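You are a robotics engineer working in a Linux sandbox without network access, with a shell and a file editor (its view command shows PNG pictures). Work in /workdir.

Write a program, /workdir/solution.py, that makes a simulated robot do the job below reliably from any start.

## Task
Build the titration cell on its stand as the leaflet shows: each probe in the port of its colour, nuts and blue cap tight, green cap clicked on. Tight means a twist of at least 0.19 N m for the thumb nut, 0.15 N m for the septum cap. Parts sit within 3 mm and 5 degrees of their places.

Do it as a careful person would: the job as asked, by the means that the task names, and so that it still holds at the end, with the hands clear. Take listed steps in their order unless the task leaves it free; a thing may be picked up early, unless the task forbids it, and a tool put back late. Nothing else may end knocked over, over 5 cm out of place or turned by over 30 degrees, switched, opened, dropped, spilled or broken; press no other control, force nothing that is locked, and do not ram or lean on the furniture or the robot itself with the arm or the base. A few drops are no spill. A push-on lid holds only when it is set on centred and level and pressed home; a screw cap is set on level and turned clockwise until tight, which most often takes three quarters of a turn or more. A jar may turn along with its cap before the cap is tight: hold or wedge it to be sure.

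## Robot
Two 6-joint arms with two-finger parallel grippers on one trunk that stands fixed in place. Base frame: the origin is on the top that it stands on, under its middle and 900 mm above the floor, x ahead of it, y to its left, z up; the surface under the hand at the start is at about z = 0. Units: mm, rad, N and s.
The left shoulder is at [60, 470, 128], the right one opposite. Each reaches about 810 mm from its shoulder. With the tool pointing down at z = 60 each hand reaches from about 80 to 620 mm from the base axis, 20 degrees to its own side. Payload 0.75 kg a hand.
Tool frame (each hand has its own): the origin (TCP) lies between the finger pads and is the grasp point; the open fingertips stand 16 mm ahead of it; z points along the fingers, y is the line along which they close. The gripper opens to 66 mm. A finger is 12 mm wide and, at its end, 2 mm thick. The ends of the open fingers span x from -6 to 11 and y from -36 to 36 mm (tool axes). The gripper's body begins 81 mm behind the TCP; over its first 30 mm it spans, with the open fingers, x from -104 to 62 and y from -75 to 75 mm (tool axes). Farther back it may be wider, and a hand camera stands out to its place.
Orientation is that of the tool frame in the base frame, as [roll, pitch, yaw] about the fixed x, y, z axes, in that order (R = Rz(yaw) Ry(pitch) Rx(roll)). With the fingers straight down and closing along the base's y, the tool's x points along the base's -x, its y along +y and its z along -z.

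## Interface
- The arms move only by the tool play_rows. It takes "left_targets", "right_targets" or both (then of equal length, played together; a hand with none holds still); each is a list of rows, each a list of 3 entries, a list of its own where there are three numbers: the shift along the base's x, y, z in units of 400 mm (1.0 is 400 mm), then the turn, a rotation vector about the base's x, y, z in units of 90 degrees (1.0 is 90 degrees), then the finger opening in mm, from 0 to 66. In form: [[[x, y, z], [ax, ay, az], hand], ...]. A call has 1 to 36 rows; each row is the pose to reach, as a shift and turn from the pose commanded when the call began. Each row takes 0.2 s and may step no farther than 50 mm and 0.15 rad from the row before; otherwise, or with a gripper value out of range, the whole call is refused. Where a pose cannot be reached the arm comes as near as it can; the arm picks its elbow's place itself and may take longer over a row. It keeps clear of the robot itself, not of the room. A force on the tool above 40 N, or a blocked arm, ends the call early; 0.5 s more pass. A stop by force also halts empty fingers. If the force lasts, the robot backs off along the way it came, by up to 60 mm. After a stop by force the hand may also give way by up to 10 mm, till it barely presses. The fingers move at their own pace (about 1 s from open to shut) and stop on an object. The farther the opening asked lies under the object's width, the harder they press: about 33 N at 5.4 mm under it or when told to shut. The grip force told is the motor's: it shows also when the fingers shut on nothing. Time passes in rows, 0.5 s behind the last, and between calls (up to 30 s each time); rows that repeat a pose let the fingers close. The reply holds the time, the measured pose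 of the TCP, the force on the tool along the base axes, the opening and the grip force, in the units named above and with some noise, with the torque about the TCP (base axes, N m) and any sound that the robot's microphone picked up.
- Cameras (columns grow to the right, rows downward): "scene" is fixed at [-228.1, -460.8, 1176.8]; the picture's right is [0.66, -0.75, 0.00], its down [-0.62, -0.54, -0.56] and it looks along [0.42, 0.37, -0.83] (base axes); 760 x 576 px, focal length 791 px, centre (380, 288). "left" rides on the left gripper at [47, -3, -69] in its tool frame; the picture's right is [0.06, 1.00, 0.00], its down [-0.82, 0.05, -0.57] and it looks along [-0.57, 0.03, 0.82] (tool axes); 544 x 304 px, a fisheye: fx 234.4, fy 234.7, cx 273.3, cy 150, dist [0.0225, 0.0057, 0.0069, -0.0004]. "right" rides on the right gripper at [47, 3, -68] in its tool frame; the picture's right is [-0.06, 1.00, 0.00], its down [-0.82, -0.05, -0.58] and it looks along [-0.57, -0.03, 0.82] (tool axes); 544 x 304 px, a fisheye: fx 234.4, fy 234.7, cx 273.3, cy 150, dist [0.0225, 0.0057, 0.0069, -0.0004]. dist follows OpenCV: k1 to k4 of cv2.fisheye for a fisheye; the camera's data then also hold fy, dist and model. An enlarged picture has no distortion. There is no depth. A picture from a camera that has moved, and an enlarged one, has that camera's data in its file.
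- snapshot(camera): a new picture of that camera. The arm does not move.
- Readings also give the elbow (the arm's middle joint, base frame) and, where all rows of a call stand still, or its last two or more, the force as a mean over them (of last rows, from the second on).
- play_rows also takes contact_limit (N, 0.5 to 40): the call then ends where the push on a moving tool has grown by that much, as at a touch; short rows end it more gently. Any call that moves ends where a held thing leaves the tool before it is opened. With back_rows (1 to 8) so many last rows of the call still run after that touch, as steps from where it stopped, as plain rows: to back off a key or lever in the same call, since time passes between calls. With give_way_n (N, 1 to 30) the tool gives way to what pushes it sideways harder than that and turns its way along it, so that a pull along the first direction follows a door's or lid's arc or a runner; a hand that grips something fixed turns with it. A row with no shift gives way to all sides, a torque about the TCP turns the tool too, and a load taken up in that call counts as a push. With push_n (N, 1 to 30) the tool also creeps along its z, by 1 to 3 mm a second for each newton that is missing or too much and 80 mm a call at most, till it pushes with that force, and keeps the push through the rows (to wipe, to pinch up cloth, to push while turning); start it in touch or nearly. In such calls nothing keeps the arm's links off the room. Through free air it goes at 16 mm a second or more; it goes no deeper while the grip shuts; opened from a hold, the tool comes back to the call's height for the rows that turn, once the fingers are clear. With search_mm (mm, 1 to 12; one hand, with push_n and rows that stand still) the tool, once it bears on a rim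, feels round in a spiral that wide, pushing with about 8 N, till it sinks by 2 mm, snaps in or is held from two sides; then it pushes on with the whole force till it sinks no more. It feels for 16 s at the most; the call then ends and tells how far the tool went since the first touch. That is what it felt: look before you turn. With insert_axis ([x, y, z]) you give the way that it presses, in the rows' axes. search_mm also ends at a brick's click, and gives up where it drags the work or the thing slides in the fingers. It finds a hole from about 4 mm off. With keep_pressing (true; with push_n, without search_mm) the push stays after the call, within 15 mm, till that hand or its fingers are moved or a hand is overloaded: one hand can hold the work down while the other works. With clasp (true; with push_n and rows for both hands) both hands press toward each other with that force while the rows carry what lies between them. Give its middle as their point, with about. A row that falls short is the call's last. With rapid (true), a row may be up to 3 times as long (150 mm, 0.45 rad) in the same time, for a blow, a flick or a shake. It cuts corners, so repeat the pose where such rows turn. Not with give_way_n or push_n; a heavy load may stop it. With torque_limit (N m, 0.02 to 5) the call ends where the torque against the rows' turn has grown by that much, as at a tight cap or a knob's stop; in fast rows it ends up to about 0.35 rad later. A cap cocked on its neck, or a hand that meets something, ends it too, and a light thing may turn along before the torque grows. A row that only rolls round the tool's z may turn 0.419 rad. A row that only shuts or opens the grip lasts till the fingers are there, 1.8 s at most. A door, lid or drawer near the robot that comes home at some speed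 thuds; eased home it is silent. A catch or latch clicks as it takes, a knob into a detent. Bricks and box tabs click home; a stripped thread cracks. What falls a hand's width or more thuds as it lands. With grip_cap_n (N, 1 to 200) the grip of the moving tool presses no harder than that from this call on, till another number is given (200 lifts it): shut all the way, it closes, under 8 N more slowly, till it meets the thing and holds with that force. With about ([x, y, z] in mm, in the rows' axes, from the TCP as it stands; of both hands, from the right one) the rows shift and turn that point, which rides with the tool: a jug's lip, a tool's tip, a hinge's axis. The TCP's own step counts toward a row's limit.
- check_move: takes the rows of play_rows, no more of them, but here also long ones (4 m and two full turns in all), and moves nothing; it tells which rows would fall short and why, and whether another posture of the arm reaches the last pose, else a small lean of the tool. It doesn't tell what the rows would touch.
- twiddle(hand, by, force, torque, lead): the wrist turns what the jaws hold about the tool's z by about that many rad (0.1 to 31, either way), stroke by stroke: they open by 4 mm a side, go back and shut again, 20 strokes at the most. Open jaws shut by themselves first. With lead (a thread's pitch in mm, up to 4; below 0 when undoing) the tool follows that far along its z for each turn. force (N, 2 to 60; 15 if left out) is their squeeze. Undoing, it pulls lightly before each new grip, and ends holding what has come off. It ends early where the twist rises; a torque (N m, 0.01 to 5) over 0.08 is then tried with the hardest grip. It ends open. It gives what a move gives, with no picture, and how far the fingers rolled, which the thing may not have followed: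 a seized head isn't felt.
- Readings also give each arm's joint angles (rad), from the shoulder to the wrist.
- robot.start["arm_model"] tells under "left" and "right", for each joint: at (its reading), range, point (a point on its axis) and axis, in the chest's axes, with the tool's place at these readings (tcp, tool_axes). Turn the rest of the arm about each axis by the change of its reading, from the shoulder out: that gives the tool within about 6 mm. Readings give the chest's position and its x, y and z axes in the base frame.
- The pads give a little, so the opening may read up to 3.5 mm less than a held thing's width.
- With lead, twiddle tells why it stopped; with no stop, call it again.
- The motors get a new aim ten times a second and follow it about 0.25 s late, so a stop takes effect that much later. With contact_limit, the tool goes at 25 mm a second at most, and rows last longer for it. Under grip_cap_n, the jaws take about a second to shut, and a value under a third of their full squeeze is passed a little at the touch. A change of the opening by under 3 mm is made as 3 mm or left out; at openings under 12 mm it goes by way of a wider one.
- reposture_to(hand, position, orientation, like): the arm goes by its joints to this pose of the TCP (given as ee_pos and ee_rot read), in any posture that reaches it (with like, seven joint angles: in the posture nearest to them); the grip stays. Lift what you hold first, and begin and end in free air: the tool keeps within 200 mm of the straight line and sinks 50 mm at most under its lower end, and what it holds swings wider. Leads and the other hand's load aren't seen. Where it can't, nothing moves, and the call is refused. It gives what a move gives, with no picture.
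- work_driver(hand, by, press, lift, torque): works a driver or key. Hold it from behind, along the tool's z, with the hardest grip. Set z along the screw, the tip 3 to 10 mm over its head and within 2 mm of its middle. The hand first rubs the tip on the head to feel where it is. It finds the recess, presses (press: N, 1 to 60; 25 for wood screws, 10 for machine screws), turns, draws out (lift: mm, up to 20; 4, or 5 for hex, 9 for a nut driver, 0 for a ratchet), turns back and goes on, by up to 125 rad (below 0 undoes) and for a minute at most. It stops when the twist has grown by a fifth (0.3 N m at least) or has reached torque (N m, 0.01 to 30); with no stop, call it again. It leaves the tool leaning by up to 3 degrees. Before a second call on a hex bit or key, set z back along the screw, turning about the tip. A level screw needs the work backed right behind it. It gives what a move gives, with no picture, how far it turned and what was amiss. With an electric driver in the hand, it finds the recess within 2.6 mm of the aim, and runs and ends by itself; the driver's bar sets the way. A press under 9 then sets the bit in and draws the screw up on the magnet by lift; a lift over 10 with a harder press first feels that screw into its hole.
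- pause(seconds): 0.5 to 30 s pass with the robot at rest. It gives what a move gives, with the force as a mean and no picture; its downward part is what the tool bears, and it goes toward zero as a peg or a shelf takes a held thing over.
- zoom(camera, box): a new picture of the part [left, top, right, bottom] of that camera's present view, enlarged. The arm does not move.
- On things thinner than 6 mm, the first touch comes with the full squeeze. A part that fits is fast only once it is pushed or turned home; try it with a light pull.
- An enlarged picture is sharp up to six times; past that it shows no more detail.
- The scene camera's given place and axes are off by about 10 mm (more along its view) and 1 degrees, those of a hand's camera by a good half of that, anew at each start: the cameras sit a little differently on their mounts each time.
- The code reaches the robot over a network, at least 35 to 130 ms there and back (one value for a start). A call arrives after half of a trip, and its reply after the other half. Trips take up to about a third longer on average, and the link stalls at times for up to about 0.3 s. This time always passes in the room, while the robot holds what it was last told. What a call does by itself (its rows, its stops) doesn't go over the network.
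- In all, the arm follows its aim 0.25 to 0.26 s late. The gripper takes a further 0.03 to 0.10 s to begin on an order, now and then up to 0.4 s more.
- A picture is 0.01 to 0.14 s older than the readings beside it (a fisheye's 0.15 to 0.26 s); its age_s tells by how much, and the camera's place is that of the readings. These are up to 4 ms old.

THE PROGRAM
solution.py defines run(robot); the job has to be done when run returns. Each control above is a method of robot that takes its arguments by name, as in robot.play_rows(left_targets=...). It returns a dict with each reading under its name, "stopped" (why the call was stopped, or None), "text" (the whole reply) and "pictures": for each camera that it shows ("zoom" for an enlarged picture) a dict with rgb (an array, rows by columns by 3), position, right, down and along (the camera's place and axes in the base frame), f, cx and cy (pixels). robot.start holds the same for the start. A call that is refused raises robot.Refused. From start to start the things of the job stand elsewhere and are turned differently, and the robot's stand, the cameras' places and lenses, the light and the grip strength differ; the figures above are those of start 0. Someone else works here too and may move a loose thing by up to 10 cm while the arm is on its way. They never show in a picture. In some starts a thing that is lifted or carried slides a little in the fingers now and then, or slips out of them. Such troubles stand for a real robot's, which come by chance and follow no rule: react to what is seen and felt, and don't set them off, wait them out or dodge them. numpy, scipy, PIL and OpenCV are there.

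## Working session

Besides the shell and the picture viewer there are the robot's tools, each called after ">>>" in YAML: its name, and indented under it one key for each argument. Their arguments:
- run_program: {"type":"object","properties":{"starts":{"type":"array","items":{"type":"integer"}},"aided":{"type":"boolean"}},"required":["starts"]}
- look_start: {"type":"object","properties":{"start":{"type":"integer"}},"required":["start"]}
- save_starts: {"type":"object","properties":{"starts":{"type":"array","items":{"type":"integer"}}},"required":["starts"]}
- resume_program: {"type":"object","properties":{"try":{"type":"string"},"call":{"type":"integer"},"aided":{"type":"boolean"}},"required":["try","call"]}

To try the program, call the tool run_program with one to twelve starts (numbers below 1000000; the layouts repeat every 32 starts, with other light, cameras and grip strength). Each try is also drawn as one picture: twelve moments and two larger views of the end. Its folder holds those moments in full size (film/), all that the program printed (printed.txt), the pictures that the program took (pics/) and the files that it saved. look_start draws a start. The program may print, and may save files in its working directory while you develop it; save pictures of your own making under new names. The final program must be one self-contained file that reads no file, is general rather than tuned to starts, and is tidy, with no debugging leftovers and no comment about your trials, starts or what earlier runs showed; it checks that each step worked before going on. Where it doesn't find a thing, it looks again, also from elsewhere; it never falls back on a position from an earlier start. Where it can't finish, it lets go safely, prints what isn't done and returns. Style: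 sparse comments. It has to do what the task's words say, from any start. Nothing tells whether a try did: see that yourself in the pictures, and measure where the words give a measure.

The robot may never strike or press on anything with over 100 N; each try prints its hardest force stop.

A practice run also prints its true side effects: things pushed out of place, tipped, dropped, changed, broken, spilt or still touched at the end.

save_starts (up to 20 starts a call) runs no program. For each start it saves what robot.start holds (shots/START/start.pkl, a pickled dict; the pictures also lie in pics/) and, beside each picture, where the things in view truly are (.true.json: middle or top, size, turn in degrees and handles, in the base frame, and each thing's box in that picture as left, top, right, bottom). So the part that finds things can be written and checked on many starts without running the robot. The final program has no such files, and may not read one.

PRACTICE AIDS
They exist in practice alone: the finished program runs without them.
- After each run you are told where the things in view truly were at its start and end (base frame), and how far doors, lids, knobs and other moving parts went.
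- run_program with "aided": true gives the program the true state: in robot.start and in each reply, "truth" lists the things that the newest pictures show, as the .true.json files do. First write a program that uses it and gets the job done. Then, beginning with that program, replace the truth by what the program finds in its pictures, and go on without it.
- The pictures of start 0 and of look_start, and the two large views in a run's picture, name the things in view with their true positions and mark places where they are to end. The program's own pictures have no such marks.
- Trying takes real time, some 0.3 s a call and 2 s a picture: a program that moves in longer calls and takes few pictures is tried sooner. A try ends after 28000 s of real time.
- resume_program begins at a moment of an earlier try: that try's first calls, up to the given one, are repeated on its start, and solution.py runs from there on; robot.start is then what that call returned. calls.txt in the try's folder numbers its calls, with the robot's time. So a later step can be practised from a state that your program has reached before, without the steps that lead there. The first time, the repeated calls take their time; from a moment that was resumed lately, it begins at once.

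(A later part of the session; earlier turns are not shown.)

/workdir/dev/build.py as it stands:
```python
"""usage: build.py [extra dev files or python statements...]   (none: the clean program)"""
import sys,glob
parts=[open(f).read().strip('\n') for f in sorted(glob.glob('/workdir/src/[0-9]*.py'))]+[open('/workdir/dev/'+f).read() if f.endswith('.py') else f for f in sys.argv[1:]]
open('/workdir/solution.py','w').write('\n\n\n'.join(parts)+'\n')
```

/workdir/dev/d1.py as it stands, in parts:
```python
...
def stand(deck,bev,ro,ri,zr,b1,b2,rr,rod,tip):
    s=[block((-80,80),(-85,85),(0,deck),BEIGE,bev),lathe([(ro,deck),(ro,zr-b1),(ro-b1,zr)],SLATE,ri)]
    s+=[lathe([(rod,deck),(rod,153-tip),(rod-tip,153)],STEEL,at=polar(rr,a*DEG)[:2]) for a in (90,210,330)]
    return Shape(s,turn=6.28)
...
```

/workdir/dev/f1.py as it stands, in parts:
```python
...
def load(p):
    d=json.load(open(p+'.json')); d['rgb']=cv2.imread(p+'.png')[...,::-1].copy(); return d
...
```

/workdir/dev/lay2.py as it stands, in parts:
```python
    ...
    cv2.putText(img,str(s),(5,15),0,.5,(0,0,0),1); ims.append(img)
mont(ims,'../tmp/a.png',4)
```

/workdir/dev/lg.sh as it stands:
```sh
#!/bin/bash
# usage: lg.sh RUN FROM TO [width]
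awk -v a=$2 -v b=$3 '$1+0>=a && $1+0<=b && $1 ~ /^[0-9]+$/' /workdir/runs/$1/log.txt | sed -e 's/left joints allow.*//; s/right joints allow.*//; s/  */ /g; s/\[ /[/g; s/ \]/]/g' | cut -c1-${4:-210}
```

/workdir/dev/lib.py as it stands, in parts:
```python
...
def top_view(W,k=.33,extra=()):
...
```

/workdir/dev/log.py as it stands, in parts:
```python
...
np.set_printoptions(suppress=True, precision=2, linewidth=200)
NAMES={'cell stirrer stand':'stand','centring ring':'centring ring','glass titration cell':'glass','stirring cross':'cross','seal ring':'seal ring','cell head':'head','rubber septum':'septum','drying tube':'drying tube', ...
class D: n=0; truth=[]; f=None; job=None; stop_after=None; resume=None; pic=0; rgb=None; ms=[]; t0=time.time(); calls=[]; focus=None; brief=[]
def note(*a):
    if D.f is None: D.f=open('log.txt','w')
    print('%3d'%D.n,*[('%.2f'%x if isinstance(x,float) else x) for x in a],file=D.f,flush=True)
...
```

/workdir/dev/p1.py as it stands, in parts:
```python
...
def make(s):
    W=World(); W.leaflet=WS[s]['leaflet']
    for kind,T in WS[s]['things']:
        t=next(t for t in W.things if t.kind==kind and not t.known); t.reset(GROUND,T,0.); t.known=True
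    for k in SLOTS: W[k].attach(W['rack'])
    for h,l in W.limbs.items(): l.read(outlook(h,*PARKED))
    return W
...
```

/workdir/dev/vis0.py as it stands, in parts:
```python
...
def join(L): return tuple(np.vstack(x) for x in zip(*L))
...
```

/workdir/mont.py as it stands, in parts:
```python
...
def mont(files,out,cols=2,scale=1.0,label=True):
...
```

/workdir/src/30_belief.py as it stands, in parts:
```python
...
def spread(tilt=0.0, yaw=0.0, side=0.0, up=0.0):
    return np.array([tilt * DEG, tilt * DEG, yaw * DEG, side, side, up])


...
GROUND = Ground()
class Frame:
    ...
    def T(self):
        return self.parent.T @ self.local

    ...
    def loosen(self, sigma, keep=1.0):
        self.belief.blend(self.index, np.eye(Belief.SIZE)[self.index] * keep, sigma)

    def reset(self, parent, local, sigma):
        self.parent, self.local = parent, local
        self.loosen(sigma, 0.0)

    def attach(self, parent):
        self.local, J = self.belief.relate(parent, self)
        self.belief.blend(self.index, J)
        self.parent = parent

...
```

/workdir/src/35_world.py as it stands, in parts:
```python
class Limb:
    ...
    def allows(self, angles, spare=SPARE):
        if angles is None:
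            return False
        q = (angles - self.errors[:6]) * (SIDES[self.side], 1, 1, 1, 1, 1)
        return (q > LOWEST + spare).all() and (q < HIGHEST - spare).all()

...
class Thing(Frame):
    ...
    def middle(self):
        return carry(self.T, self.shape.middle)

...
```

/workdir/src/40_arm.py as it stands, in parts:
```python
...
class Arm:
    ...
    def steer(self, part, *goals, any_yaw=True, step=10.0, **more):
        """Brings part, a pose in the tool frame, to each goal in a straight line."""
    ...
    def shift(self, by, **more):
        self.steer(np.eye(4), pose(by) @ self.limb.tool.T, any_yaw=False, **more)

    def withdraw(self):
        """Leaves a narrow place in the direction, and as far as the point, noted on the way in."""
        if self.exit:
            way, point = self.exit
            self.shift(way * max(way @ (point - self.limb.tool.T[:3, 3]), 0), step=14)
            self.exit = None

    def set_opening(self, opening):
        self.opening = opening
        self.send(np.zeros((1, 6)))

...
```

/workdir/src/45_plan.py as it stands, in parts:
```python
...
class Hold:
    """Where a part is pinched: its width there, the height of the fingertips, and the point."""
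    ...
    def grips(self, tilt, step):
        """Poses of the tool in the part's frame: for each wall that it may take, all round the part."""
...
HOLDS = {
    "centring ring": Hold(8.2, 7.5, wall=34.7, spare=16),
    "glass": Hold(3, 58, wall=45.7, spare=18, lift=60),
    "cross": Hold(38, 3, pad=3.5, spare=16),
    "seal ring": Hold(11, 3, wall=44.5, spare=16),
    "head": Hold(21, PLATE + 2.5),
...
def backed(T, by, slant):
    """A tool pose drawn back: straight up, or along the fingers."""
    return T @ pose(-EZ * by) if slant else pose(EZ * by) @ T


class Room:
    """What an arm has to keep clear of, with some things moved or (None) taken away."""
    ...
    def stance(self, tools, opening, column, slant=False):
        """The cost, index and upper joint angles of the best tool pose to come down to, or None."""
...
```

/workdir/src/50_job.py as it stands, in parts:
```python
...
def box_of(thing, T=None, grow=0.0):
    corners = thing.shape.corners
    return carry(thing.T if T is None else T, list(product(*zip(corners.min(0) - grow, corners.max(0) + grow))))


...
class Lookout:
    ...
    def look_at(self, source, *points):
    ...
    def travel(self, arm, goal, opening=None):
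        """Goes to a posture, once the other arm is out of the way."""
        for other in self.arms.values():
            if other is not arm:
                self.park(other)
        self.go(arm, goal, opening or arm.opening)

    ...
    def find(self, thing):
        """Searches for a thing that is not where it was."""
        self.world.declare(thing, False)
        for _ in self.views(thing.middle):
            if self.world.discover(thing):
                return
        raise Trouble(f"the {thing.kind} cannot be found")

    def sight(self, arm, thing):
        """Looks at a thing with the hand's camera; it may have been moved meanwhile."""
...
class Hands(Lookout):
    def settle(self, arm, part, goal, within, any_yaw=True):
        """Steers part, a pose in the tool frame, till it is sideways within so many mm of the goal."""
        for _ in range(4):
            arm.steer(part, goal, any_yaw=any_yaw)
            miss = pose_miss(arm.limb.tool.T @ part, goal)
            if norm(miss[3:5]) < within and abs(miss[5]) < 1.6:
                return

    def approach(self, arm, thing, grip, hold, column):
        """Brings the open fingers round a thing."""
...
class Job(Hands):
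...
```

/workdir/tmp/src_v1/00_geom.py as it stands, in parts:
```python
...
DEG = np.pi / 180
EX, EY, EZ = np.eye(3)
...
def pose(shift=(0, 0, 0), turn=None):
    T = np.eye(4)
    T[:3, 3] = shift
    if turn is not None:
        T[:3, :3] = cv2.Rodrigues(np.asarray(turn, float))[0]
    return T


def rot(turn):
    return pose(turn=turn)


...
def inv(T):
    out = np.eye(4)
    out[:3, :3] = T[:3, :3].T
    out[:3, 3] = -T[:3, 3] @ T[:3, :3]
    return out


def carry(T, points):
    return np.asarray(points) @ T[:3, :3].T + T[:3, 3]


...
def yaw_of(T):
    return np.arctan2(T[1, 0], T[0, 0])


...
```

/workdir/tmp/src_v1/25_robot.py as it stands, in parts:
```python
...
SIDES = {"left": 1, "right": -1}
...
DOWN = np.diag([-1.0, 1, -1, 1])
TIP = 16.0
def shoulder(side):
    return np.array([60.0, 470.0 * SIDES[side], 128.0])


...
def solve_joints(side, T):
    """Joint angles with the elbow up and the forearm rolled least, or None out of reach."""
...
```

```bash
cd /workdir; dev/lg.sh 016_start10 690 722 150; dev/lg.sh 016_start10 425 450 150
```

```text
690 # r f314 head100/1 blue96/0 nut96/1 nut98/0 sept100/0 stan86/0!(6)
690 blue cap true [292. -76. 185.] tilt0 z[174.0, 195.0] est-true [-3.2 -2.9 -0.] inhand [-0. -0.4 0.2 0.4 1.4 0.] | stand e [-2.2 -2.9 1.2]
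691 . play r 3 t1121 p [286. -72.1 193.9] F [-0.3 0. 3.2] Mz 0.02 q-0.08 w 29.00 33.00 
692 . play r 5 t1122 p [285.8 -72.5 184.2] F [-0.2 0.7 2.5] Mz 0.03 q-0.08 w 29.00 32.90 
692 entered 6.99
693 . play r 3 t1124 p [285.4 -71.9 180.4] F [1.1 1. 2.5] Mz 0.00 q-0.07 w 29.00 33.30 
694 . play r 4 t1125 p [284.9 -72.1 180.2] F [3.1 4.5 1.2] Mz 0.00 q-0.07 w 29.00 32.90 
694 seated 3.00
695 . play r 2 t1126 p [284.9 -71.9 180.2] F [2.6 4.3 0.3] Mz -0.03 q-0.07 w 29.00 33.20 
696 . play r 1 t1127 p [285.5 -72.3 180.1] F [2.1 3.7 1.3] Mz -0.03 q-0.07 w 38.90 0.00 
696 TURN blue cap 2.50 0
696 PICK blue cap right tilt 0 [288.67 -78.48 162.33] cpu 44
697 . play r 5 t1128 p [286.3 -72.4 217.] F [0. 1.9 -4.2] Mz 0.04 q-0.07 w 38.90 0.10 
698 . play r 9 t1131 p [289.7 -67.9 208.9] F [-2.7 -7.4 -3.] Mz 0.00 q-0.07 w 49.00 0.10 
699 # r f373 fing91/0 rack100/0!(10) head96/1 blue93/0 nut86/1 nut68/1 stan90/5!(14)
699 blue cap true [292. -76. 163.] tilt0 z[152.0, 173.0] est-true [-3.4 -2.6 -0.4] | stand e [-2.2 -2.9 1.2]
700 . play r 3 t1132 p [289.5 -67.9 198.3] F [-0.4 -1.8 0.9] Mz -0.02 q-0.07 w 49.00 0.10 
701 # r f376 fing91/0 head99/0 blue91/0 nut85/1 nut66/0 stan85/8!(13)
701 blue cap true [292. -76. 163.] tilt0 z[152.0, 173.0] est-true [-3.5 -2.7 -0.3] | stand e [-2.2 -2.9 1.2]
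702 . play r 5 t1134 p [290. -67. 172.7] F [0.8 0.7 2.] Mz 0.01 q-0.07 w 49.00 0.10 
703 . play r 7 t1136 p [289.9 -66.7 169.2] F [1.1 1.2 2.] Mz 0.01 q-2.69 w 49.00 0.00 
704 . play r 1 t1137 p [289.7 -67.2 169.1] F [1. 1.1 4.5] Mz -0.02 q-2.69 w 29.00 32.80 
705 . play r 35 t1144 p [290. -66.8 168.1] F [0.3 -1.3 1.] Mz 0.01 q-0.01 w 29.00 32.60 
706 . play r 34 t1152 p [290. -67.4 166.5] F [-0.5 -0.8 2.4] Mz 0.02 q2.60 w 29.00 33.00 
707 . play r 1 t1153 p [290.3 -67.6 166.4] F [1. 2. 1.9] Mz -0.02 q2.60 w 40.00 0.00 
708 . play r 14 t1156 p [290.3 -67.4 165.9] F [0.6 0.9 1.] Mz 0.00 q-2.69 w 40.00 0.00 
709 . play r 1 t1157 p [289.8 -67.1 165.8] F [1.1 -1. 1.7] Mz -0.01 q-2.70 w 29.20 33.10 
710 . play r 35 t1164 p [289.8 -66.8 164.7] F [-0.4 -1. 0.3] Mz 0.09 q-0.01 w 29.20 32.30 
711 . play r 34 t1172 p [289.9 -67. 163.3] F [-0.2 -2.2 1.] Mz 0.06 q2.60 w 29.00 33.10 
712 . play r 1 t1173 p [290.2 -67.2 163.2] F [0. 0.3 0.5] Mz 0.04 q2.61 w 40.00 0.10 
713 . play r 13 t1176 p [290.1 -68.3 163.3] F [0.5 0. 1.9] Mz -0.01 q-2.51 w 40.00 0.10 
714 . play r 1 t1177 p [289. -67.3 163.4] F [-2.5 -3.9 -0.1] Mz 0.00 q-2.52 w 29.30 33.40 
715 . play r 35 t1184 p [290.1 -66.7 162.1] F [-0.7 -0.1 0.3] Mz -0.18 q-0.30 w 29.20 33.50 stopped in row 31 (right hand): the torque grew by the amo
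716 . play r 2 t1184 p [290.2 -66.7 162.1] F [0.1 1.1 2.5] Mz 0.10 q-0.30 w 29.20 33.50 
717 . play r 2 t1185 p [290.2 -66.7 162.1] F [3.8 2.7 2.1] Mz 0.35 q-0.29 w 29.20 33.00 
718 . play r 2 t1186 p [290.2 -66.8 162.1] F [-2. -4.4 0.7] Mz -0.14 q-0.29 w 29.20 33.10 
719 . play r 1 t1187 p [289.7 -67.2 162.1] F [-2.2 -4.9 -1.2] Mz 0.00 q-0.32 w 40.10 0.10 
719 turned 2.04 True
720 . play r 6 t1189 p [289.7 -67. 206.1] F [-2.6 -4. -3.2] Mz -0.01 q-0.34 w 40.10 0.00 
721 # s f1593 rack100/0 head84/0 elec100/0 dosi100/0 dryi82/0 blue100/0 gree100/0 nut83/0 nut87/0 nut71/0 stan58/1
721 blue cap true [292. -76. 156.] tilt0 z[146.0, 167.0] est-true [-3.5 -2.7 0.3] | stand e [-2.2 -2.9 1.2]
722 # r f219 fing85/0 rack100/0 head99/0 blue98/1 nut97/0 nut69/0 stan91/7
722 blue cap true [292. -76. 156.] tilt0 z[146.0, 167.0] est-true [-3.5 -2.6 0.4] | stand e [-2.2 -2.9 1.2]
722 STEP electrode real 1924 cpu 46
722 PICK electrode right tilt 0 [412.54 -387.37 65.96] cpu 46
425 . play r 14 t742 p [259. -126.7 162.7] F [0.9 1.6 0.5] Mz -0.01 q-2.69 w 35.60 0.00 
426 . play r 1 t743 p [258.9 -126.6 162.7] F [-0.7 -1.6 -0.7] Mz 0.00 q-2.70 w 23.00 33.50 
427 . play r 11 t746 p [260.2 -125.7 162.7] F [1.3 1.1 -0.7] Mz 0.05 q1.03 w 23.00 33.00 
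428 . play r 21 t751 p [259.6 -126.8 162.2] F [-0.7 -1.6 2.5] Mz 0.03 q2.60 w 23.00 32.80 
429 . play r 1 t752 p [259.1 -126.5 162.1] F [0.5 -0.5 0.1] Mz 0.00 q2.61 w 34.90 0.10 
430 . play r 14 t755 p [259.1 -126.6 162.1] F [0.6 1.9 0.1] Mz -0.04 q-2.69 w 34.90 0.00 
431 . play r 1 t756 p [259. -126.4 162.] F [-0.9 -2.4 -0.3] Mz -0.02 q-2.69 w 24.50 33.10 
432 . play r 35 t764 p [259.7 -125.8 162.1] F [-0.1 0.2 1.4] Mz 0.04 q-0.01 w 23.80 33.10 
433 . play r 34 t771 p [259.4 -126. 161.8] F [-0.2 0.3 1.6] Mz 0.01 q2.60 w 23.20 32.60 
434 . play r 1 t772 p [259.1 -125.9 161.8] F [2. 1.5 1.4] Mz -0.01 q2.61 w 35.30 0.00 
435 . play r 14 t775 p [259. -125.8 161.6] F [-0.5 -1.4 -0.3] Mz -0.01 q-2.70 w 35.30 0.00 
436 . play r 1 t776 p [259.4 -126.1 161.6] F [0. -1. 0.5] Mz 0.01 q-2.70 w 24.70 32.70 
437 . play r 35 t786 p [259.6 -125.8 161.4] F [-0.5 -1.2 -0.5] Mz -0.03 q-0.09 w 24.50 33.50 stopped in row 35 (right hand): the torque grew by the am
438 . play r 2 t787 p [259.6 -125.8 161.4] F [-1.5 -0.3 0.6] Mz 0.14 q-0.08 w 24.50 33.00 
439 . play r 2 t788 p [259.6 -125.8 161.4] F [-1. -1.7 0.2] Mz 0.21 q-0.05 w 24.50 33.10 
440 . play r 2 t789 p [259.6 -125.8 161.4] F [-0.5 -2.1 -0.3] Mz 0.20 q-0.01 w 24.50 32.80 
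441 . play r 2 t790 p [259.6 -125.8 161.4] F [-0.1 -0.7 -0.5] Mz 0.23 q0.03 w 24.50 33.20 
442 . play r 2 t791 p [259.6 -125.8 161.4] F [-0.6 -2. 0.3] Mz 0.25 q0.07 w 24.50 32.80 
443 . play r 2 t792 p [259.6 -125.8 161.4] F [-0.5 -1.3 0.7] Mz 0.25 q0.10 w 24.50 32.60 
444 . play r 2 t793 p [259.6 -125.8 161.4] F [-1.1 -1.7 0.] Mz 0.25 q0.14 w 24.50 33.50 
445 . play r 2 t794 p [259.6 -125.8 161.4] F [-1.4 -2.1 -0.1] Mz 0.30 q0.18 w 24.70 33.60 
446 . play r 2 t795 p [259.6 -126. 161.3] F [-0.7 -1.2 0.4] Mz 0.33 q0.22 w 24.70 32.60 
447 . play r 2 t796 p [259.6 -126. 161.3] F [2. 3.5 0.4] Mz -0.12 q0.22 w 24.70 33.20 
448 . play r 1 t797 p [259.7 -126.2 161.3] F [0.4 0.9 0.4] Mz -0.02 q0.21 w 35.60 0.00 
448 turned 6.36 True
449 . play r 5 t798 p [259.6 -126.4 197.4] F [0.8 0.8 -3.6] Mz 0.03 q0.20 w 35.60 0.00 
450 # s f1593 rack98/0 head85/0 blue100/0 gree100/0 nut85/6 nut86/4 nut72/1 sept99/0 stan59/2
450 nut true [260. -135. 147.] tilt0 z[139.0, 156.0] est-true [-3. -1.8 -0.1] | stand e [-2.9 -3.3 1.1]
```

```bash
cd /workdir; dev/lg.sh 016_start10 458 545 130 | grep play | awk '{printf "%s %s | ", $1, $5; for(i=1;i<=NF;i++) if($i=="Mz") printf "%s %s w%s %s", $(i+1), $(i+2), $(i+4), $(i+6); print ""}' | paste - - - | column -t -s$'\t'; python - <<'EOF'
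import pickle
C=pickle.load(open('/workdir/runs/016_start8/calls.pkl','rb'))
for n in (394,751): print(C[n-1][2]['text'][-900:],'\n')
C=pickle.load(open('/workdir/runs/016_start16/calls.pkl','rb'))
for n in (600,625): print(C[n-1][2]['text'][-900:],'\n')
EOF
```

```text
t: 688.6
left_ee_pos: [174.8, 675.5, 313.4]
left_ee_rot: [3.112, -0.005, -2.051]
left_ft_force: [1.1, 0.9, 0.1]
left_moment: [0.09, 0.0, 0.02]
left_width: 35.6
left_grasp_force: 0.0
left_joint angles: [-1.037, -0.365, 0.0, 1.653, -0.03, 1.861, 0.045]
left_elbow: [34.1, 426.0, 430.1]
right_ee_pos: [252.3, -272.4, 66.4]
right_ee_rot: [3.056, 0.754, -2.473]
right_ft_force: [-0.2, 2.2, 3.0]
right_moment: [-0.15, 0.07, 0.01]
right_width: 43.9
right_grasp_force: 0.1
right_joint angles: [0.805, -0.433, 0.0, 2.798, -0.33, 0.021, 0.428]
right_elbow: [10.1, -522.1, 424.9]
right hand out of reach, approached as far as the arm can: row 2 (row 2: the arm can't take that pose from this posture; short by 3.0 mm and 0.0 rad)
right joints allow a turn about the tool's z of: [2.443, -2.793]
chest position: [0.0, 0.0, 128.1]
chest axes: [[1.0, 0.0, 0.0], [0.0, 1.0, 0.0], [0.0, 0.0, 1.0]] 

t: 1302.0
left_ee_pos: [175.2, 676.7, 318.0]
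left_ee_rot: [3.116, 0.014, -2.052]
left_ft_force: [-0.8, -0.2, -0.3]
left_moment: [0.01, 0.01, -0.02]
left_width: 32.4
left_grasp_force: 0.1
left_joint angles: [-1.038, -0.368, 0.0, 1.641, -0.028, 1.859, 0.042]
left_elbow: [32.8, 424.9, 429.0]
right_ee_pos: [183.1, 99.2, 211.6]
right_ee_rot: [-2.993, 0.38, -1.297]
right_ft_force: [-0.8, 2.4, 7.0]
right_moment: [0.01, -0.05, -0.04]
right_width: 23.7
right_grasp_force: 33.0
right_joint angles: [1.342, 0.545, 0.0, 0.888, 0.049, 1.306, -0.478]
right_elbow: [107.0, -269.2, 354.2]
right hand out of reach, approached as far as the arm can: row 4 (row 4: the arm would meet the robot's body; short by 9.0 mm and 0.017 rad)
right joints allow a turn about the tool's z of: [3.491, -2.443]
chest position: [0.0, 0.0, 128.1]
chest axes: [[1.0, 0.0, 0.0001], [0.0, 1.0, 0.0], [-0.0001, 0.0, 1.0]] 

t: 1049.1
left_ee_pos: [181.5, 678.2, 314.1]
left_ee_rot: [-3.128, 0.007, -1.992]
left_ft_force: [0.6, 1.2, -0.1]
left_moment: [0.07, -0.01, 0.04]
left_width: 40.3
left_grasp_force: 0.0
left_joint angles: [-1.054, -0.356, 0.0, 1.642, 0.014, 1.847, 0.099]
left_elbow: [36.0, 428.1, 430.0]
right_ee_pos: [372.8, -162.0, 122.1]
right_ee_rot: [3.122, 0.913, -2.388]
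right_ft_force: [0.3, 2.0, 2.4]
right_moment: [-0.12, 0.11, -0.06]
right_width: 28.1
right_grasp_force: 0.1
right_joint angles: [0.777, -0.045, 0.0, 2.286, -0.225, -0.01, 0.239]
right_elbow: [93.1, -438.0, 430.1]
right hand out of reach, approached as far as the arm can: row 4 (row 4: the arm can't take that pose from this posture; short by 5.0 mm and 0.0 rad)
right joints allow a turn about the tool's z of: [3.665, -3.84]
chest position: [0.0, -0.1, 127.9]
chest axes: [[1.0, 0.0, 0.0], [0.0, 1.0, 0.0], [0.0, 0.0, 1.0]] 

t: 1081.6
left_ee_pos: [181.1, 677.6, 314.7]
left_ee_rot: [-3.126, 0.009, -1.992]
left_ft_force: [0.4, 0.5, -0.6]
left_moment: [-0.01, 0.0, 0.01]
left_width: 40.3
left_grasp_force: 0.1
left_joint angles: [-1.054, -0.358, 0.0, 1.642, 0.016, 1.848, 0.099]
left_elbow: [36.1, 427.1, 430.0]
right_ee_pos: [369.9, -162.1, 179.2]
right_ee_rot: [-3.107, 1.04, -2.321]
right_ft_force: [-0.1, 2.4, -4.3]
right_moment: [0.03, -0.14, 0.0]
right_width: 24.5
right_grasp_force: 0.0
right_joint angles: [0.784, -0.173, 0.0, 2.283, 0.319, -0.009, -0.339]
right_elbow: [64.8, -465.0, 434.2]
right hand out of reach, approached as far as the arm can: row 5 (row 5: the arm can't take that pose from this posture; short by 12.0 mm and 0.0 rad)
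right joints allow a turn about the tool's z of: [6.109, -4.014]
chest position: [0.0, -0.1, 127.9]
chest axes: [[1.0, 0.0, 0.0], [0.0, 1.0, 0.0], [0.0, 0.0, 1.0]] 
bash: column: command not found
```

```bash
cd /workdir; cat > dev/nt.py <<'EOF'
import pickle,sys,re
import numpy as np
run=sys.argv[1]; a,b=int(sys.argv[2]),int(sys.argv[3]); name=sys.argv[4] if len(sys.argv)>4 else 'thumb nut'
C=pickle.load(open('/workdir/runs/%s/calls.pkl'%run,'rb')); off=int(sys.argv[5]) if len(sys.argv)>5 else 0
out=[]
for n in range(a,b+1):
    nm,k,r=C[n-1-off]
    if nm=='play_rows':
        s='left' if 'left_targets' in k else 'right'
        if r[s+'_grasp_force']>5: out.append('%d:%.2f/%.2f%s'%(n,r[s+'_joint angles'][6],r[s+'_moment'][2],'S' if r['stopped'] else ''))
    elif r.get('truth') and k.get('camera')=='scene':
        out.append('\n  %d TRUE %s stand %s\n'%(n,[(u['centre'][:2],u['yaw'],u['foot_top_z'][0]) for u in sorted(r['truth'],key=lambda u:u['centre'][0]) if u['name']==name],[(u['centre'][:2],u['yaw']) for u in r['truth'] if 'stirrer' in u['name']]))
print(' '.join(out))
EOF
python dev/nt.py 016_start10 430 548; python dev/nt.py 016_start12 385 520
```

```text
431:-2.69/-0.02 432:-0.01/0.04 433:2.60/0.01 436:-2.70/0.01 437:-0.09/-0.03S 438:-0.08/0.14 439:-0.05/0.21 440:-0.01/0.20 441:0.03/0.23 442:0.07/0.25 443:0.10/0.25 444:0.14/0.25 445:0.18/0.30 446:0.22/0.33 447:0.22/-0.12 
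  450 TRUE [([257.0, -20.0], 52.0, 140.0), ([260.0, -135.0], 81.0, 139.0), ([358.0, -74.0], -79.0, 140.0)] stand [([292.0, -76.0], -88.0)]
 460:-2.69/0.05 461:-1.14/-0.04S 462:-1.13/0.18 463:-1.09/0.14 464:-1.05/0.16 465:-1.01/0.12 466:-0.98/0.17 467:-0.93/0.21 468:-0.89/0.19 469:-0.85/0.19 470:-0.81/0.17 471:-0.78/0.20 472:-0.73/0.17 473:-0.70/0.21 474:-0.66/0.23 475:-0.61/0.24 476:-0.58/0.22 477:-0.54/0.23 478:-0.50/0.20 479:-0.46/0.26 480:-0.42/0.20 481:-0.38/0.30 482:-0.34/0.25 483:-0.30/0.25 484:-0.26/0.23 485:-0.23/0.27 486:-0.18/0.24 487:-0.14/0.30 488:-0.11/0.26 489:-0.06/0.27 490:-0.03/0.26 491:0.01/0.32 492:0.01/0.02 
  495 TRUE [([257.0, -20.0], 52.0, 140.0), ([260.0, -135.0], 81.0, 139.0), ([357.0, -74.0], 121.0, 139.0)] stand [([292.0, -76.0], -88.0)]
 506:-2.70/0.03 507:-1.86/-0.08S 508:-1.85/0.11 509:-1.81/0.10 510:-1.76/0.14 511:-1.73/0.13 512:-1.68/0.12 513:-1.65/0.07 514:-0.23/-0.21S 515:-0.23/0.15 516:-0.21/0.26 517:-0.17/0.25 518:-0.13/0.28 519:-0.09/0.25 520:-0.04/0.29 521:-0.01/0.29 522:0.03/0.29 523:0.07/0.36 524:0.07/-0.15 
  527 TRUE [([257.0, -20.0], -96.0, 139.0), ([260.0, -135.0], 81.0, 139.0), ([357.0, -74.0], 121.0, 139.0)] stand [([292.0, -76.0], -88.0)]
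 535:-2.69/-0.04 536:-2.62/-0.44S 537:-2.63/-0.06 538:-2.62/0.17 539:-2.57/0.13 540:-2.53/0.07 541:-2.36/-0.16S 542:-2.36/0.21 543:-2.35/0.42 544:-2.35/-0.10 
  547 TRUE [([257.0, -20.0], -96.0, 139.0), ([260.0, -135.0], 81.0, 139.0), ([357.0, -74.0], 121.0, 139.0)] stand [([292.0, -76.0], -88.0)]

385:2.60/0.02 388:-2.70/0.01 389:-0.00/0.08 390:1.85/-0.03S 391:1.85/0.14 392:1.89/0.18 393:1.93/0.21 394:1.97/0.23 395:2.01/0.26 396:2.05/0.28 397:2.09/0.28 398:2.13/0.27 399:2.16/0.28 400:2.20/0.31 401:2.20/0.01 
  404 TRUE [([237.0, 94.0], -143.0, 140.0), ([256.0, -19.0], 101.0, 138.0), ([344.0, 54.0], -76.0, 140.0)] stand [([279.0, 43.0], -80.0)]
 416:2.70/-0.01 417:0.01/0.08 418:-1.51/-0.06S 419:-1.52/0.16 420:-1.58/0.06 421:-1.61/0.07 422:-2.60/0.06 425:2.70/0.02 426:0.26/-0.07S 427:0.25/0.19 428:0.21/0.21 429:0.18/0.18 430:0.13/0.21 431:0.09/0.22 432:0.06/0.22 433:0.02/0.22 434:-0.02/0.20 435:-0.06/0.21 436:-0.10/0.21 437:-0.14/0.19 438:-0.18/0.22 439:-0.22/0.24 440:-0.26/0.22 441:-0.30/0.20 442:-0.34/0.24 443:-0.37/0.29 444:-0.42/0.23 445:-0.46/0.25 446:-0.49/0.29 447:-0.53/0.28 448:-0.57/0.31 449:-0.58/-0.05 
  452 TRUE [([237.0, 95.0], -142.0, 140.0), ([258.0, -17.0], 139.0, 139.0), ([345.0, 57.0], 164.0, 139.0)] stand [([280.0, 45.0], -79.0)]
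 460:2.70/-0.02 461:1.04/-0.14S 462:1.04/0.13 463:1.00/0.14 464:0.96/0.18 465:0.92/0.17 466:0.88/0.16 467:0.84/0.16 468:0.81/0.20 469:0.77/0.22 470:0.72/0.12 471:0.68/0.17 472:0.64/0.17 473:0.60/0.18 474:0.57/0.13 475:0.53/0.16 476:0.48/0.21 477:0.44/0.21 478:0.40/0.20 479:0.36/0.22 480:0.33/0.26 481:0.29/0.21 482:0.25/0.17 483:0.21/0.17 484:0.17/0.25 485:0.12/0.24 486:0.09/0.15 487:0.05/0.20 488:0.01/0.19 489:-0.04/0.27 490:-0.07/0.24 491:-0.12/0.24 492:-1.50/-0.07S 493:-1.50/0.23 494:-1.52/0.34 495:-1.52/-0.13 
  498 TRUE [([237.0, 95.0], 7.0, 139.0), ([258.0, -17.0], 139.0, 139.0), ([345.0, 57.0], 164.0, 139.0)] stand [([280.0, 45.0], -79.0)]
 508:2.69/-0.05 509:2.47/-0.24S 510:2.47/0.05 511:2.45/0.25 512:2.42/0.26 513:2.38/0.28 514:2.34/0.30 515:2.30/0.34 516:2.31/-0.12 
  519 TRUE [([237.0, 95.0], 7.0, 139.0), ([258.0, -17.0], 139.0, 139.0), ([345.0, 57.0], 164.0, 139.0)] stand [([280.0, 45.0], -79.0)]
```

```bash
cd /workdir/dev; cat > p2.py <<'EOF'
from p1 import *
cases=[(2,'cross'),(4,'cross'),(4,'blue cap'),(14,'cross'),(18,'cross'),(16,'cross'),(3,'septum'),(5,'nut'),(7,'nut'),(19,'cross'),(19,'green cap')]
ims=[]
for s,kind in cases:
    W=make(s)
    for th in [t for t in W.things if t.kind==kind]:
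        hold=HOLDS[kind]; res=[]
        for side in SIDES:
            R=Room(W,side,{th:None}); ok=[]; kin=[]
            for tilt in hold.tilts:
                G=[th.T@g for g in hold.grips(tilt,90 if kind=='cross' else 15)[0]]
                if any(all(R.limb.allows(solve_joints(side,backed(T,h,False))) for h in (0,70)) for T in G): kin.append(tilt)
                if R.stance(G,hold.opening,hold.lift): ok.append(tilt)
            d=th.middle-shoulder(side)
            res.append('%s r%.0f b%.0f kin%s ok%s'%(side[0],np.hypot(*d[:2]),np.degrees(np.arctan2(d[1],d[0])),kin,ok))
        print(s,kind,th.middle.round(),*res)
for s in (2,3,4,5,7,14,16,18,19):
    W=make(s); im=top_view(W,.42)[60:420,60:570].copy(); cv2.putText(im,str(s),(5,20),0,.7,(0,0,0),2); ims.append(im)
mont(ims,'../tmp/a.png',3)
EOF
python p2.py
```

```text
Traceback (most recent call last):
  File "/workdir/dev/p2.py", line 1, in <module>
    from p1 import *
  File "/workdir/dev/p1.py", line 1, in <module>
    from lib import *
  File "/workdir/dev/lib.py", line 4, in <module>
    for _f in sorted(glob.glob('/workdir/src/[0-8]*.py')): exec(compile(open(_f).read(),_f,'exec'))
                                                           ~~~~^^^^^^^^^^^^^^^^^^^^^^^^^^^^^^^^^^^^
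  File "/workdir/src/00_geom.py", line 8, in <module>
    from scipy.spatial import ConvexHull
  File "scipy/spatial/_ckdtree.pyx", line 11, in init scipy.spatial._ckdtree
  File "/workdir/dev/nt.py", line 3, in <module>
    run=sys.argv[1]; a,b=int(sys.argv[2]),int(sys.argv[3]); name=sys.argv[4] if len(sys.argv)>4 else 'thumb nut'
        ~~~~~~~~^^^
IndexError: list index out of range
```

View /workdir/tmp/a.png

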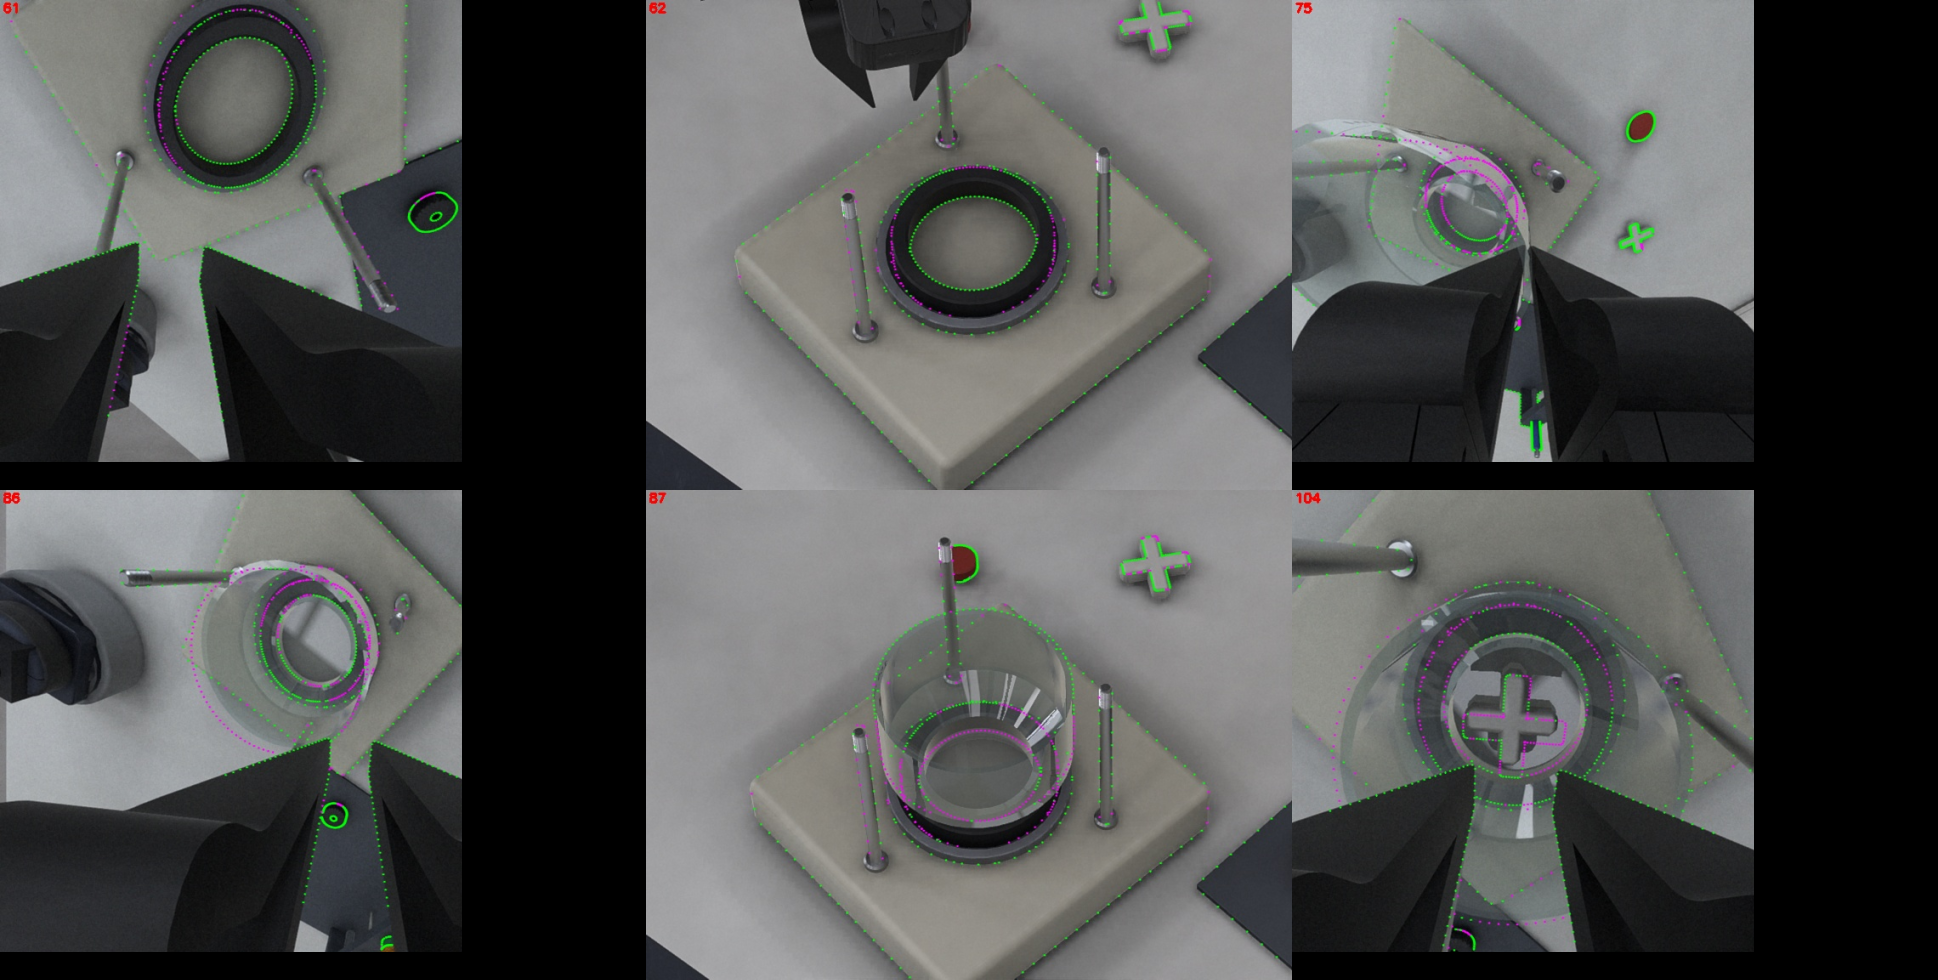

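```bash
cd /workdir/dev; mv nt.py torq.py; rm -rf __pycache__; python p2.py
```

```text
2 cross [ 480. -227.    6.] l r814 b-59 kin[] ok[] r r485 b30 kin[0, 12, 24, 33, 40, 45] ok[33, 40, 45]
4 cross [703.  65.   6.] l r760 b-32 kin[] ok[] r r836 b40 kin[] ok[]
4 blue cap [316. 136.  11.] l r421 b-53 kin[0, 12, 24, 33, 40, 45] ok[0, 12, 24, 33, 40, 45] r r658 b67 kin[24, 33, 40, 45] ok[]
14 cross [505.  -5.   6.] l r651 b-47 kin[33, 40, 45] ok[] r r644 b46 kin[24, 33, 40, 45] ok[]
18 cross [ 19. -86.   6.] l r558 b-94 kin[] ok[] r r386 b96 kin[45] ok[]
16 cross [ 293. -264.    6.] l r770 b-72 kin[] ok[] r r311 b41 kin[0, 12, 24, 33, 40, 45] ok[0, 12, 24, 33, 40, 45]
3 septum [539.  89.  11.] l r612 b-38 kin[24, 33, 40, 45] ok[] r r736 b49 kin[] ok[]
5 nut [ 601. -118.    8.] l r799 b-47 kin[] ok[] r r645 b33 kin[24, 33, 40, 45] ok[]
5 nut [463. -63.   8.] l r668 b-53 kin[33, 40, 45] ok[] r r573 b45 kin[12, 24, 33, 40, 45] ok[]
5 nut [ 377. -198.   12.] l r739 b-65 kin[] ok[] r r418 b41 kin[0, 12, 24, 33, 40, 45] ok[12, 24, 33, 40, 45]
7 nut [ 227. -409.    8.] l r895 b-79 kin[] ok[] r r178 b20 kin[0, 12, 24, 33, 40, 45] ok[]
7 nut [  87. -328.    8.] l r798 b-88 kin[] ok[] r r145 b79 kin[12, 24, 33, 40, 45] ok[]
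7 nut [  55. -185.    8.] l r655 b-90 kin[] ok[] r r285 b91 kin[24, 33, 40, 45] ok[24, 33, 40, 45]
19 cross [ 506. -256.    6.] l r852 b-58 kin[] ok[] r r495 b26 kin[0, 12, 24, 33, 40, 45] ok[]
19 green cap [  55. -293.   10.] l r763 b-90 kin[] ok[] r r177 b92 kin[24, 33, 40, 45] ok[]
```

View /workdir/tmp/a.png

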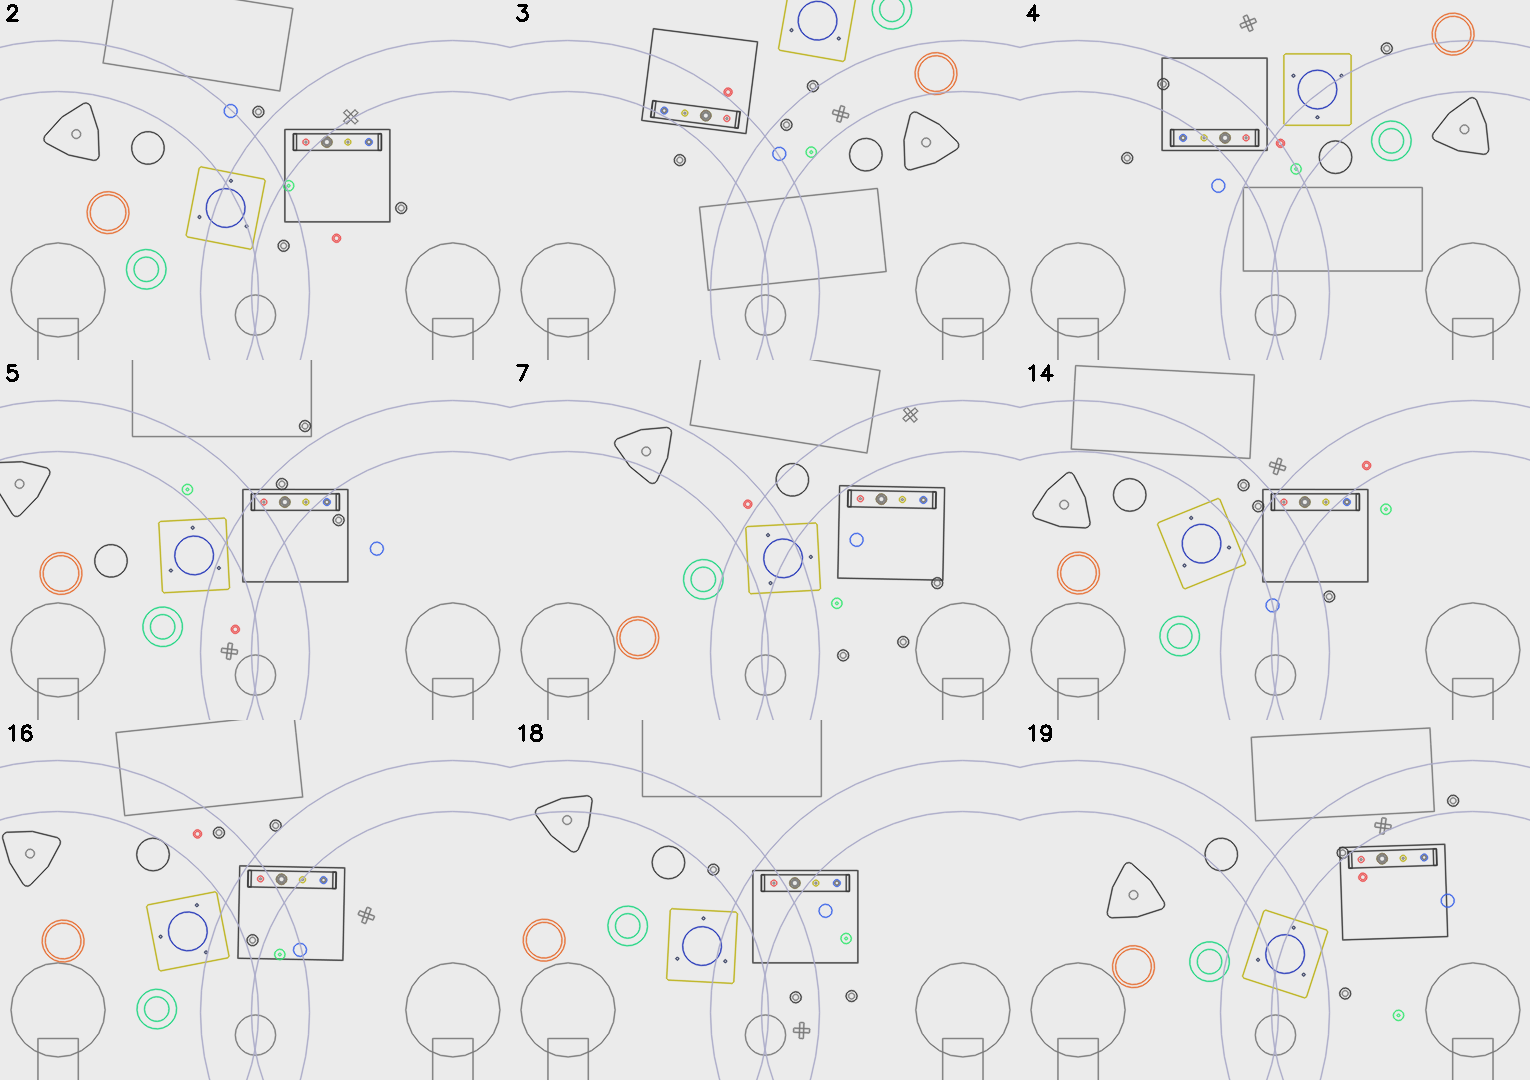

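```bash
cd /workdir; cat > dev/e8.py <<'EOF'
def work(J):
    W=J.world; stand=W['stand']; cr=W['cross']; arm=J.arms['right']; glass=W['glass']
    # depth probing
    def tool(x,z,yaw,tilt=0): return stand.T@rot(EZ*yaw*DEG)@pose((x,0,z))@rot(-EY*tilt*DEG)@DOWN@pose((0,0,-TIP))
    best=None
    for yaw in (90,210,330):
        q=solve_joints('right',tool(0,170,yaw))
        if arm.limb.allows(q) and (best is None or abs(q[5])<abs(best[1][5])): best=yaw,q
    yaw,q=best
    J.travel(arm,q,14); J.look_at('right',box_of(stand))
    for w,x,tilt in ((0,0,0),(14,0,0),(22,0,0),(30,0,0),(44,0,0),(14,-12,0),(14,12,0),(14,12,9),(14,-12,-9)):
        arm.set_opening(w)
        arm.steer(np.eye(4),tool(x,100,yaw,tilt),any_yaw=False,step=16); J.look_at('right',box_of(stand))
        J.settle(arm,np.eye(4),tool(x,85,yaw,tilt),.8,False)
        try: arm.steer(np.eye(4),tool(x,43,yaw,tilt),any_yaw=False,step=4,touch=True,contact_limit=7)
        except Stopped: pass
        tip=carry(inv(stand.T)@arm.limb.tool.T,[0,0,TIP]); note('DEPTH',w,x,tilt,carry(rot(-EZ*yaw*DEG),tip),arm.reply['stopped'] and 'stopped')
        J.look_at('scene',box_of(stand,grow=10))
        arm.steer(np.eye(4),tool(x,100,yaw,tilt),any_yaw=False,step=10)
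    arm.steer(np.eye(4),tool(0,170,yaw),any_yaw=False,step=16)
    # drop tests on the table
    diag=Hold(24,3,pad=3.5,spare=14); diag7=Hold(24,7,pad=3.5,spare=14); full=HOLDS['cross']; one=Hold(10,3.5,back=12.5,pad=3.5,spare=12)
    for name,hold,off in (('diag',diag,45),('diag7',diag7,45),('full',full,0),('one',one,0)):
        for h in (8,20,20) if name!='full' else (20,35,35):
            try:
                G=[rot(EZ*off*DEG)@g for g in hold.grips(0,90)[0]]
                st=Room(W,'right',{cr:None}).stance([cr.T@g for g in G],hold.opening,45)
                J.approach(arm,cr,G[st.index],hold,45)
                arm.set_opening(0); note('WIDTH',name,arm.limb.width)
                cr.attach(arm.limb.tool); cr.loosen(spread(3,4,1.5,1.5)); arm.held,arm.held_width=cr,arm.limb.width
                arm.shift(EZ*h); J.look_at('right',box_of(cr,grow=20)); J.look_at('right',box_of(cr,grow=20))
                before=cr.T; tb=[u for u in D.truth if u['name']=='stirring cross'][0]
                arm.held=None; cr.attach(GROUND); arm.set_opening(arm.limb.width+6)
                cr.reset(GROUND,pose((*before[:2,3],0),EZ*yaw_of(before)),spread(.3,8,3,1))
                arm.withdraw(); J.sight(arm,cr); ta=[u for u in D.truth if u['name']=='stirring cross'][0]
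                note('DROP',name,h,'z %.1f'%before[2,3],'moved',(cr.T-before)[:2,3],'true',np.array(ta['centre'])-tb['centre'],'tilt',tb['tilt'],ta['tilt'],'yaw',ta['yaw']-tb['yaw'])
            except Trouble as t:
                note('trouble',t); arm.held=None; cr.attach(GROUND)
                if not cr.known: J.find(cr)
Job.work=work
EOF
python dev/build.py log.py e8.py "D.resume='/workdir/runs/016_start10/ck_126.pkl'"
```

```text
(no output)
```

>>> resume_program:
  try: "016_start10"
  call: 126
  aided: true

```text
start 10: the program ran to its end; ended at 337 s after 73 calls; force stops 0; side effects: none; picture: runs/017_start10/film.png
truly, at the start (base frame, mm): cell stirrer stand middle [305.0, -50.0, 77.0], turned -90.0 degrees; centring ring middle [473.0, -88.0, 8.0], turned -63.0 degrees; glass titration cell middle [206.0, 121.0, 41.0], turned -41.0 degrees; stirring cross middle [158.0, -129.0, 6.0], turned -146.0 degrees; seal ring middle [174.0, 321.0, 6.0], turned 56.0 degrees; cell head middle [416.0, 334.0, 16.0], turned 90.0 degrees; rubber septum middle [412.0, 144.0, 7.0], turned -44.0 degrees; drying tube middle [410.0, -284.0, 101.0], turned -85.0 degrees; platinum electrode middle [419.0, -383.0, 67.0], turned -85.0 degrees; dosing tip middle [414.0, -334.0, 63.0], turned -85.0 degrees; drain tube middle [405.0, -234.0, 63.0], turned -85.0 degrees; thumb nut middle [494.0, -287.0, 9.0], turned -180.0 degrees; thumb nut middle [548.0, -351.0, 9.0], turned 174.0 degrees; thumb nut middle [239.0, -297.0, 13.0], turned 32.0 degrees; septum cap middle [141.0, -213.0, 11.0], turned -35.0 degrees; vent cap middle [362.0, -394.0, 14.0], turned 82.0 degrees
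truly, at the end (base frame, mm): cell stirrer stand middle [291.0, -75.0, 77.0], turned -87.0 degrees; centring ring middle [292.0, -75.0, 46.0], turned -42.0 degrees; glass titration cell middle [291.0, -76.0, 79.0], turned -44.0 degrees; stirring cross middle [158.0, -129.0, 6.0], turned -146.0 degrees; seal ring middle [174.0, 321.0, 6.0], turned 56.0 degrees; cell head middle [416.0, 334.0, 16.0], turned 90.0 degrees; rubber septum middle [412.0, 144.0, 7.0], turned -44.0 degrees; drying tube middle [410.0, -284.0, 101.0], turned -85.0 degrees; platinum electrode middle [419.0, -383.0, 67.0], turned -85.0 degrees; dosing tip middle [414.0, -334.0, 63.0], turned -85.0 degrees; drain tube middle [405.0, -234.0, 63.0], turned -85.0 degrees; thumb nut middle [494.0, -287.0, 9.0], turned -180.0 degrees; thumb nut middle [239.0, -297.0, 13.0], turned 32.0 degrees; septum cap middle [141.0, -213.0, 11.0], turned -35.0 degrees; vent cap middle [362.0, -394.0, 14.0], turned 82.0 degrees; probe holder middle [333.0, -316.0, 37.0], turned -85.0 degrees
Traceback (most recent call last):
  File "solution.py", line 2131, in run
    try: J.work()
         ~~~~~~^^
  File "solution.py", line 2167, in work
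    J.approach(arm,cr,G[st.index],hold,45)
                        ^^^^^^^^
AttributeError: 'NoneType' object has no attribute 'index'

calls 199 cpu 3 real 359
```

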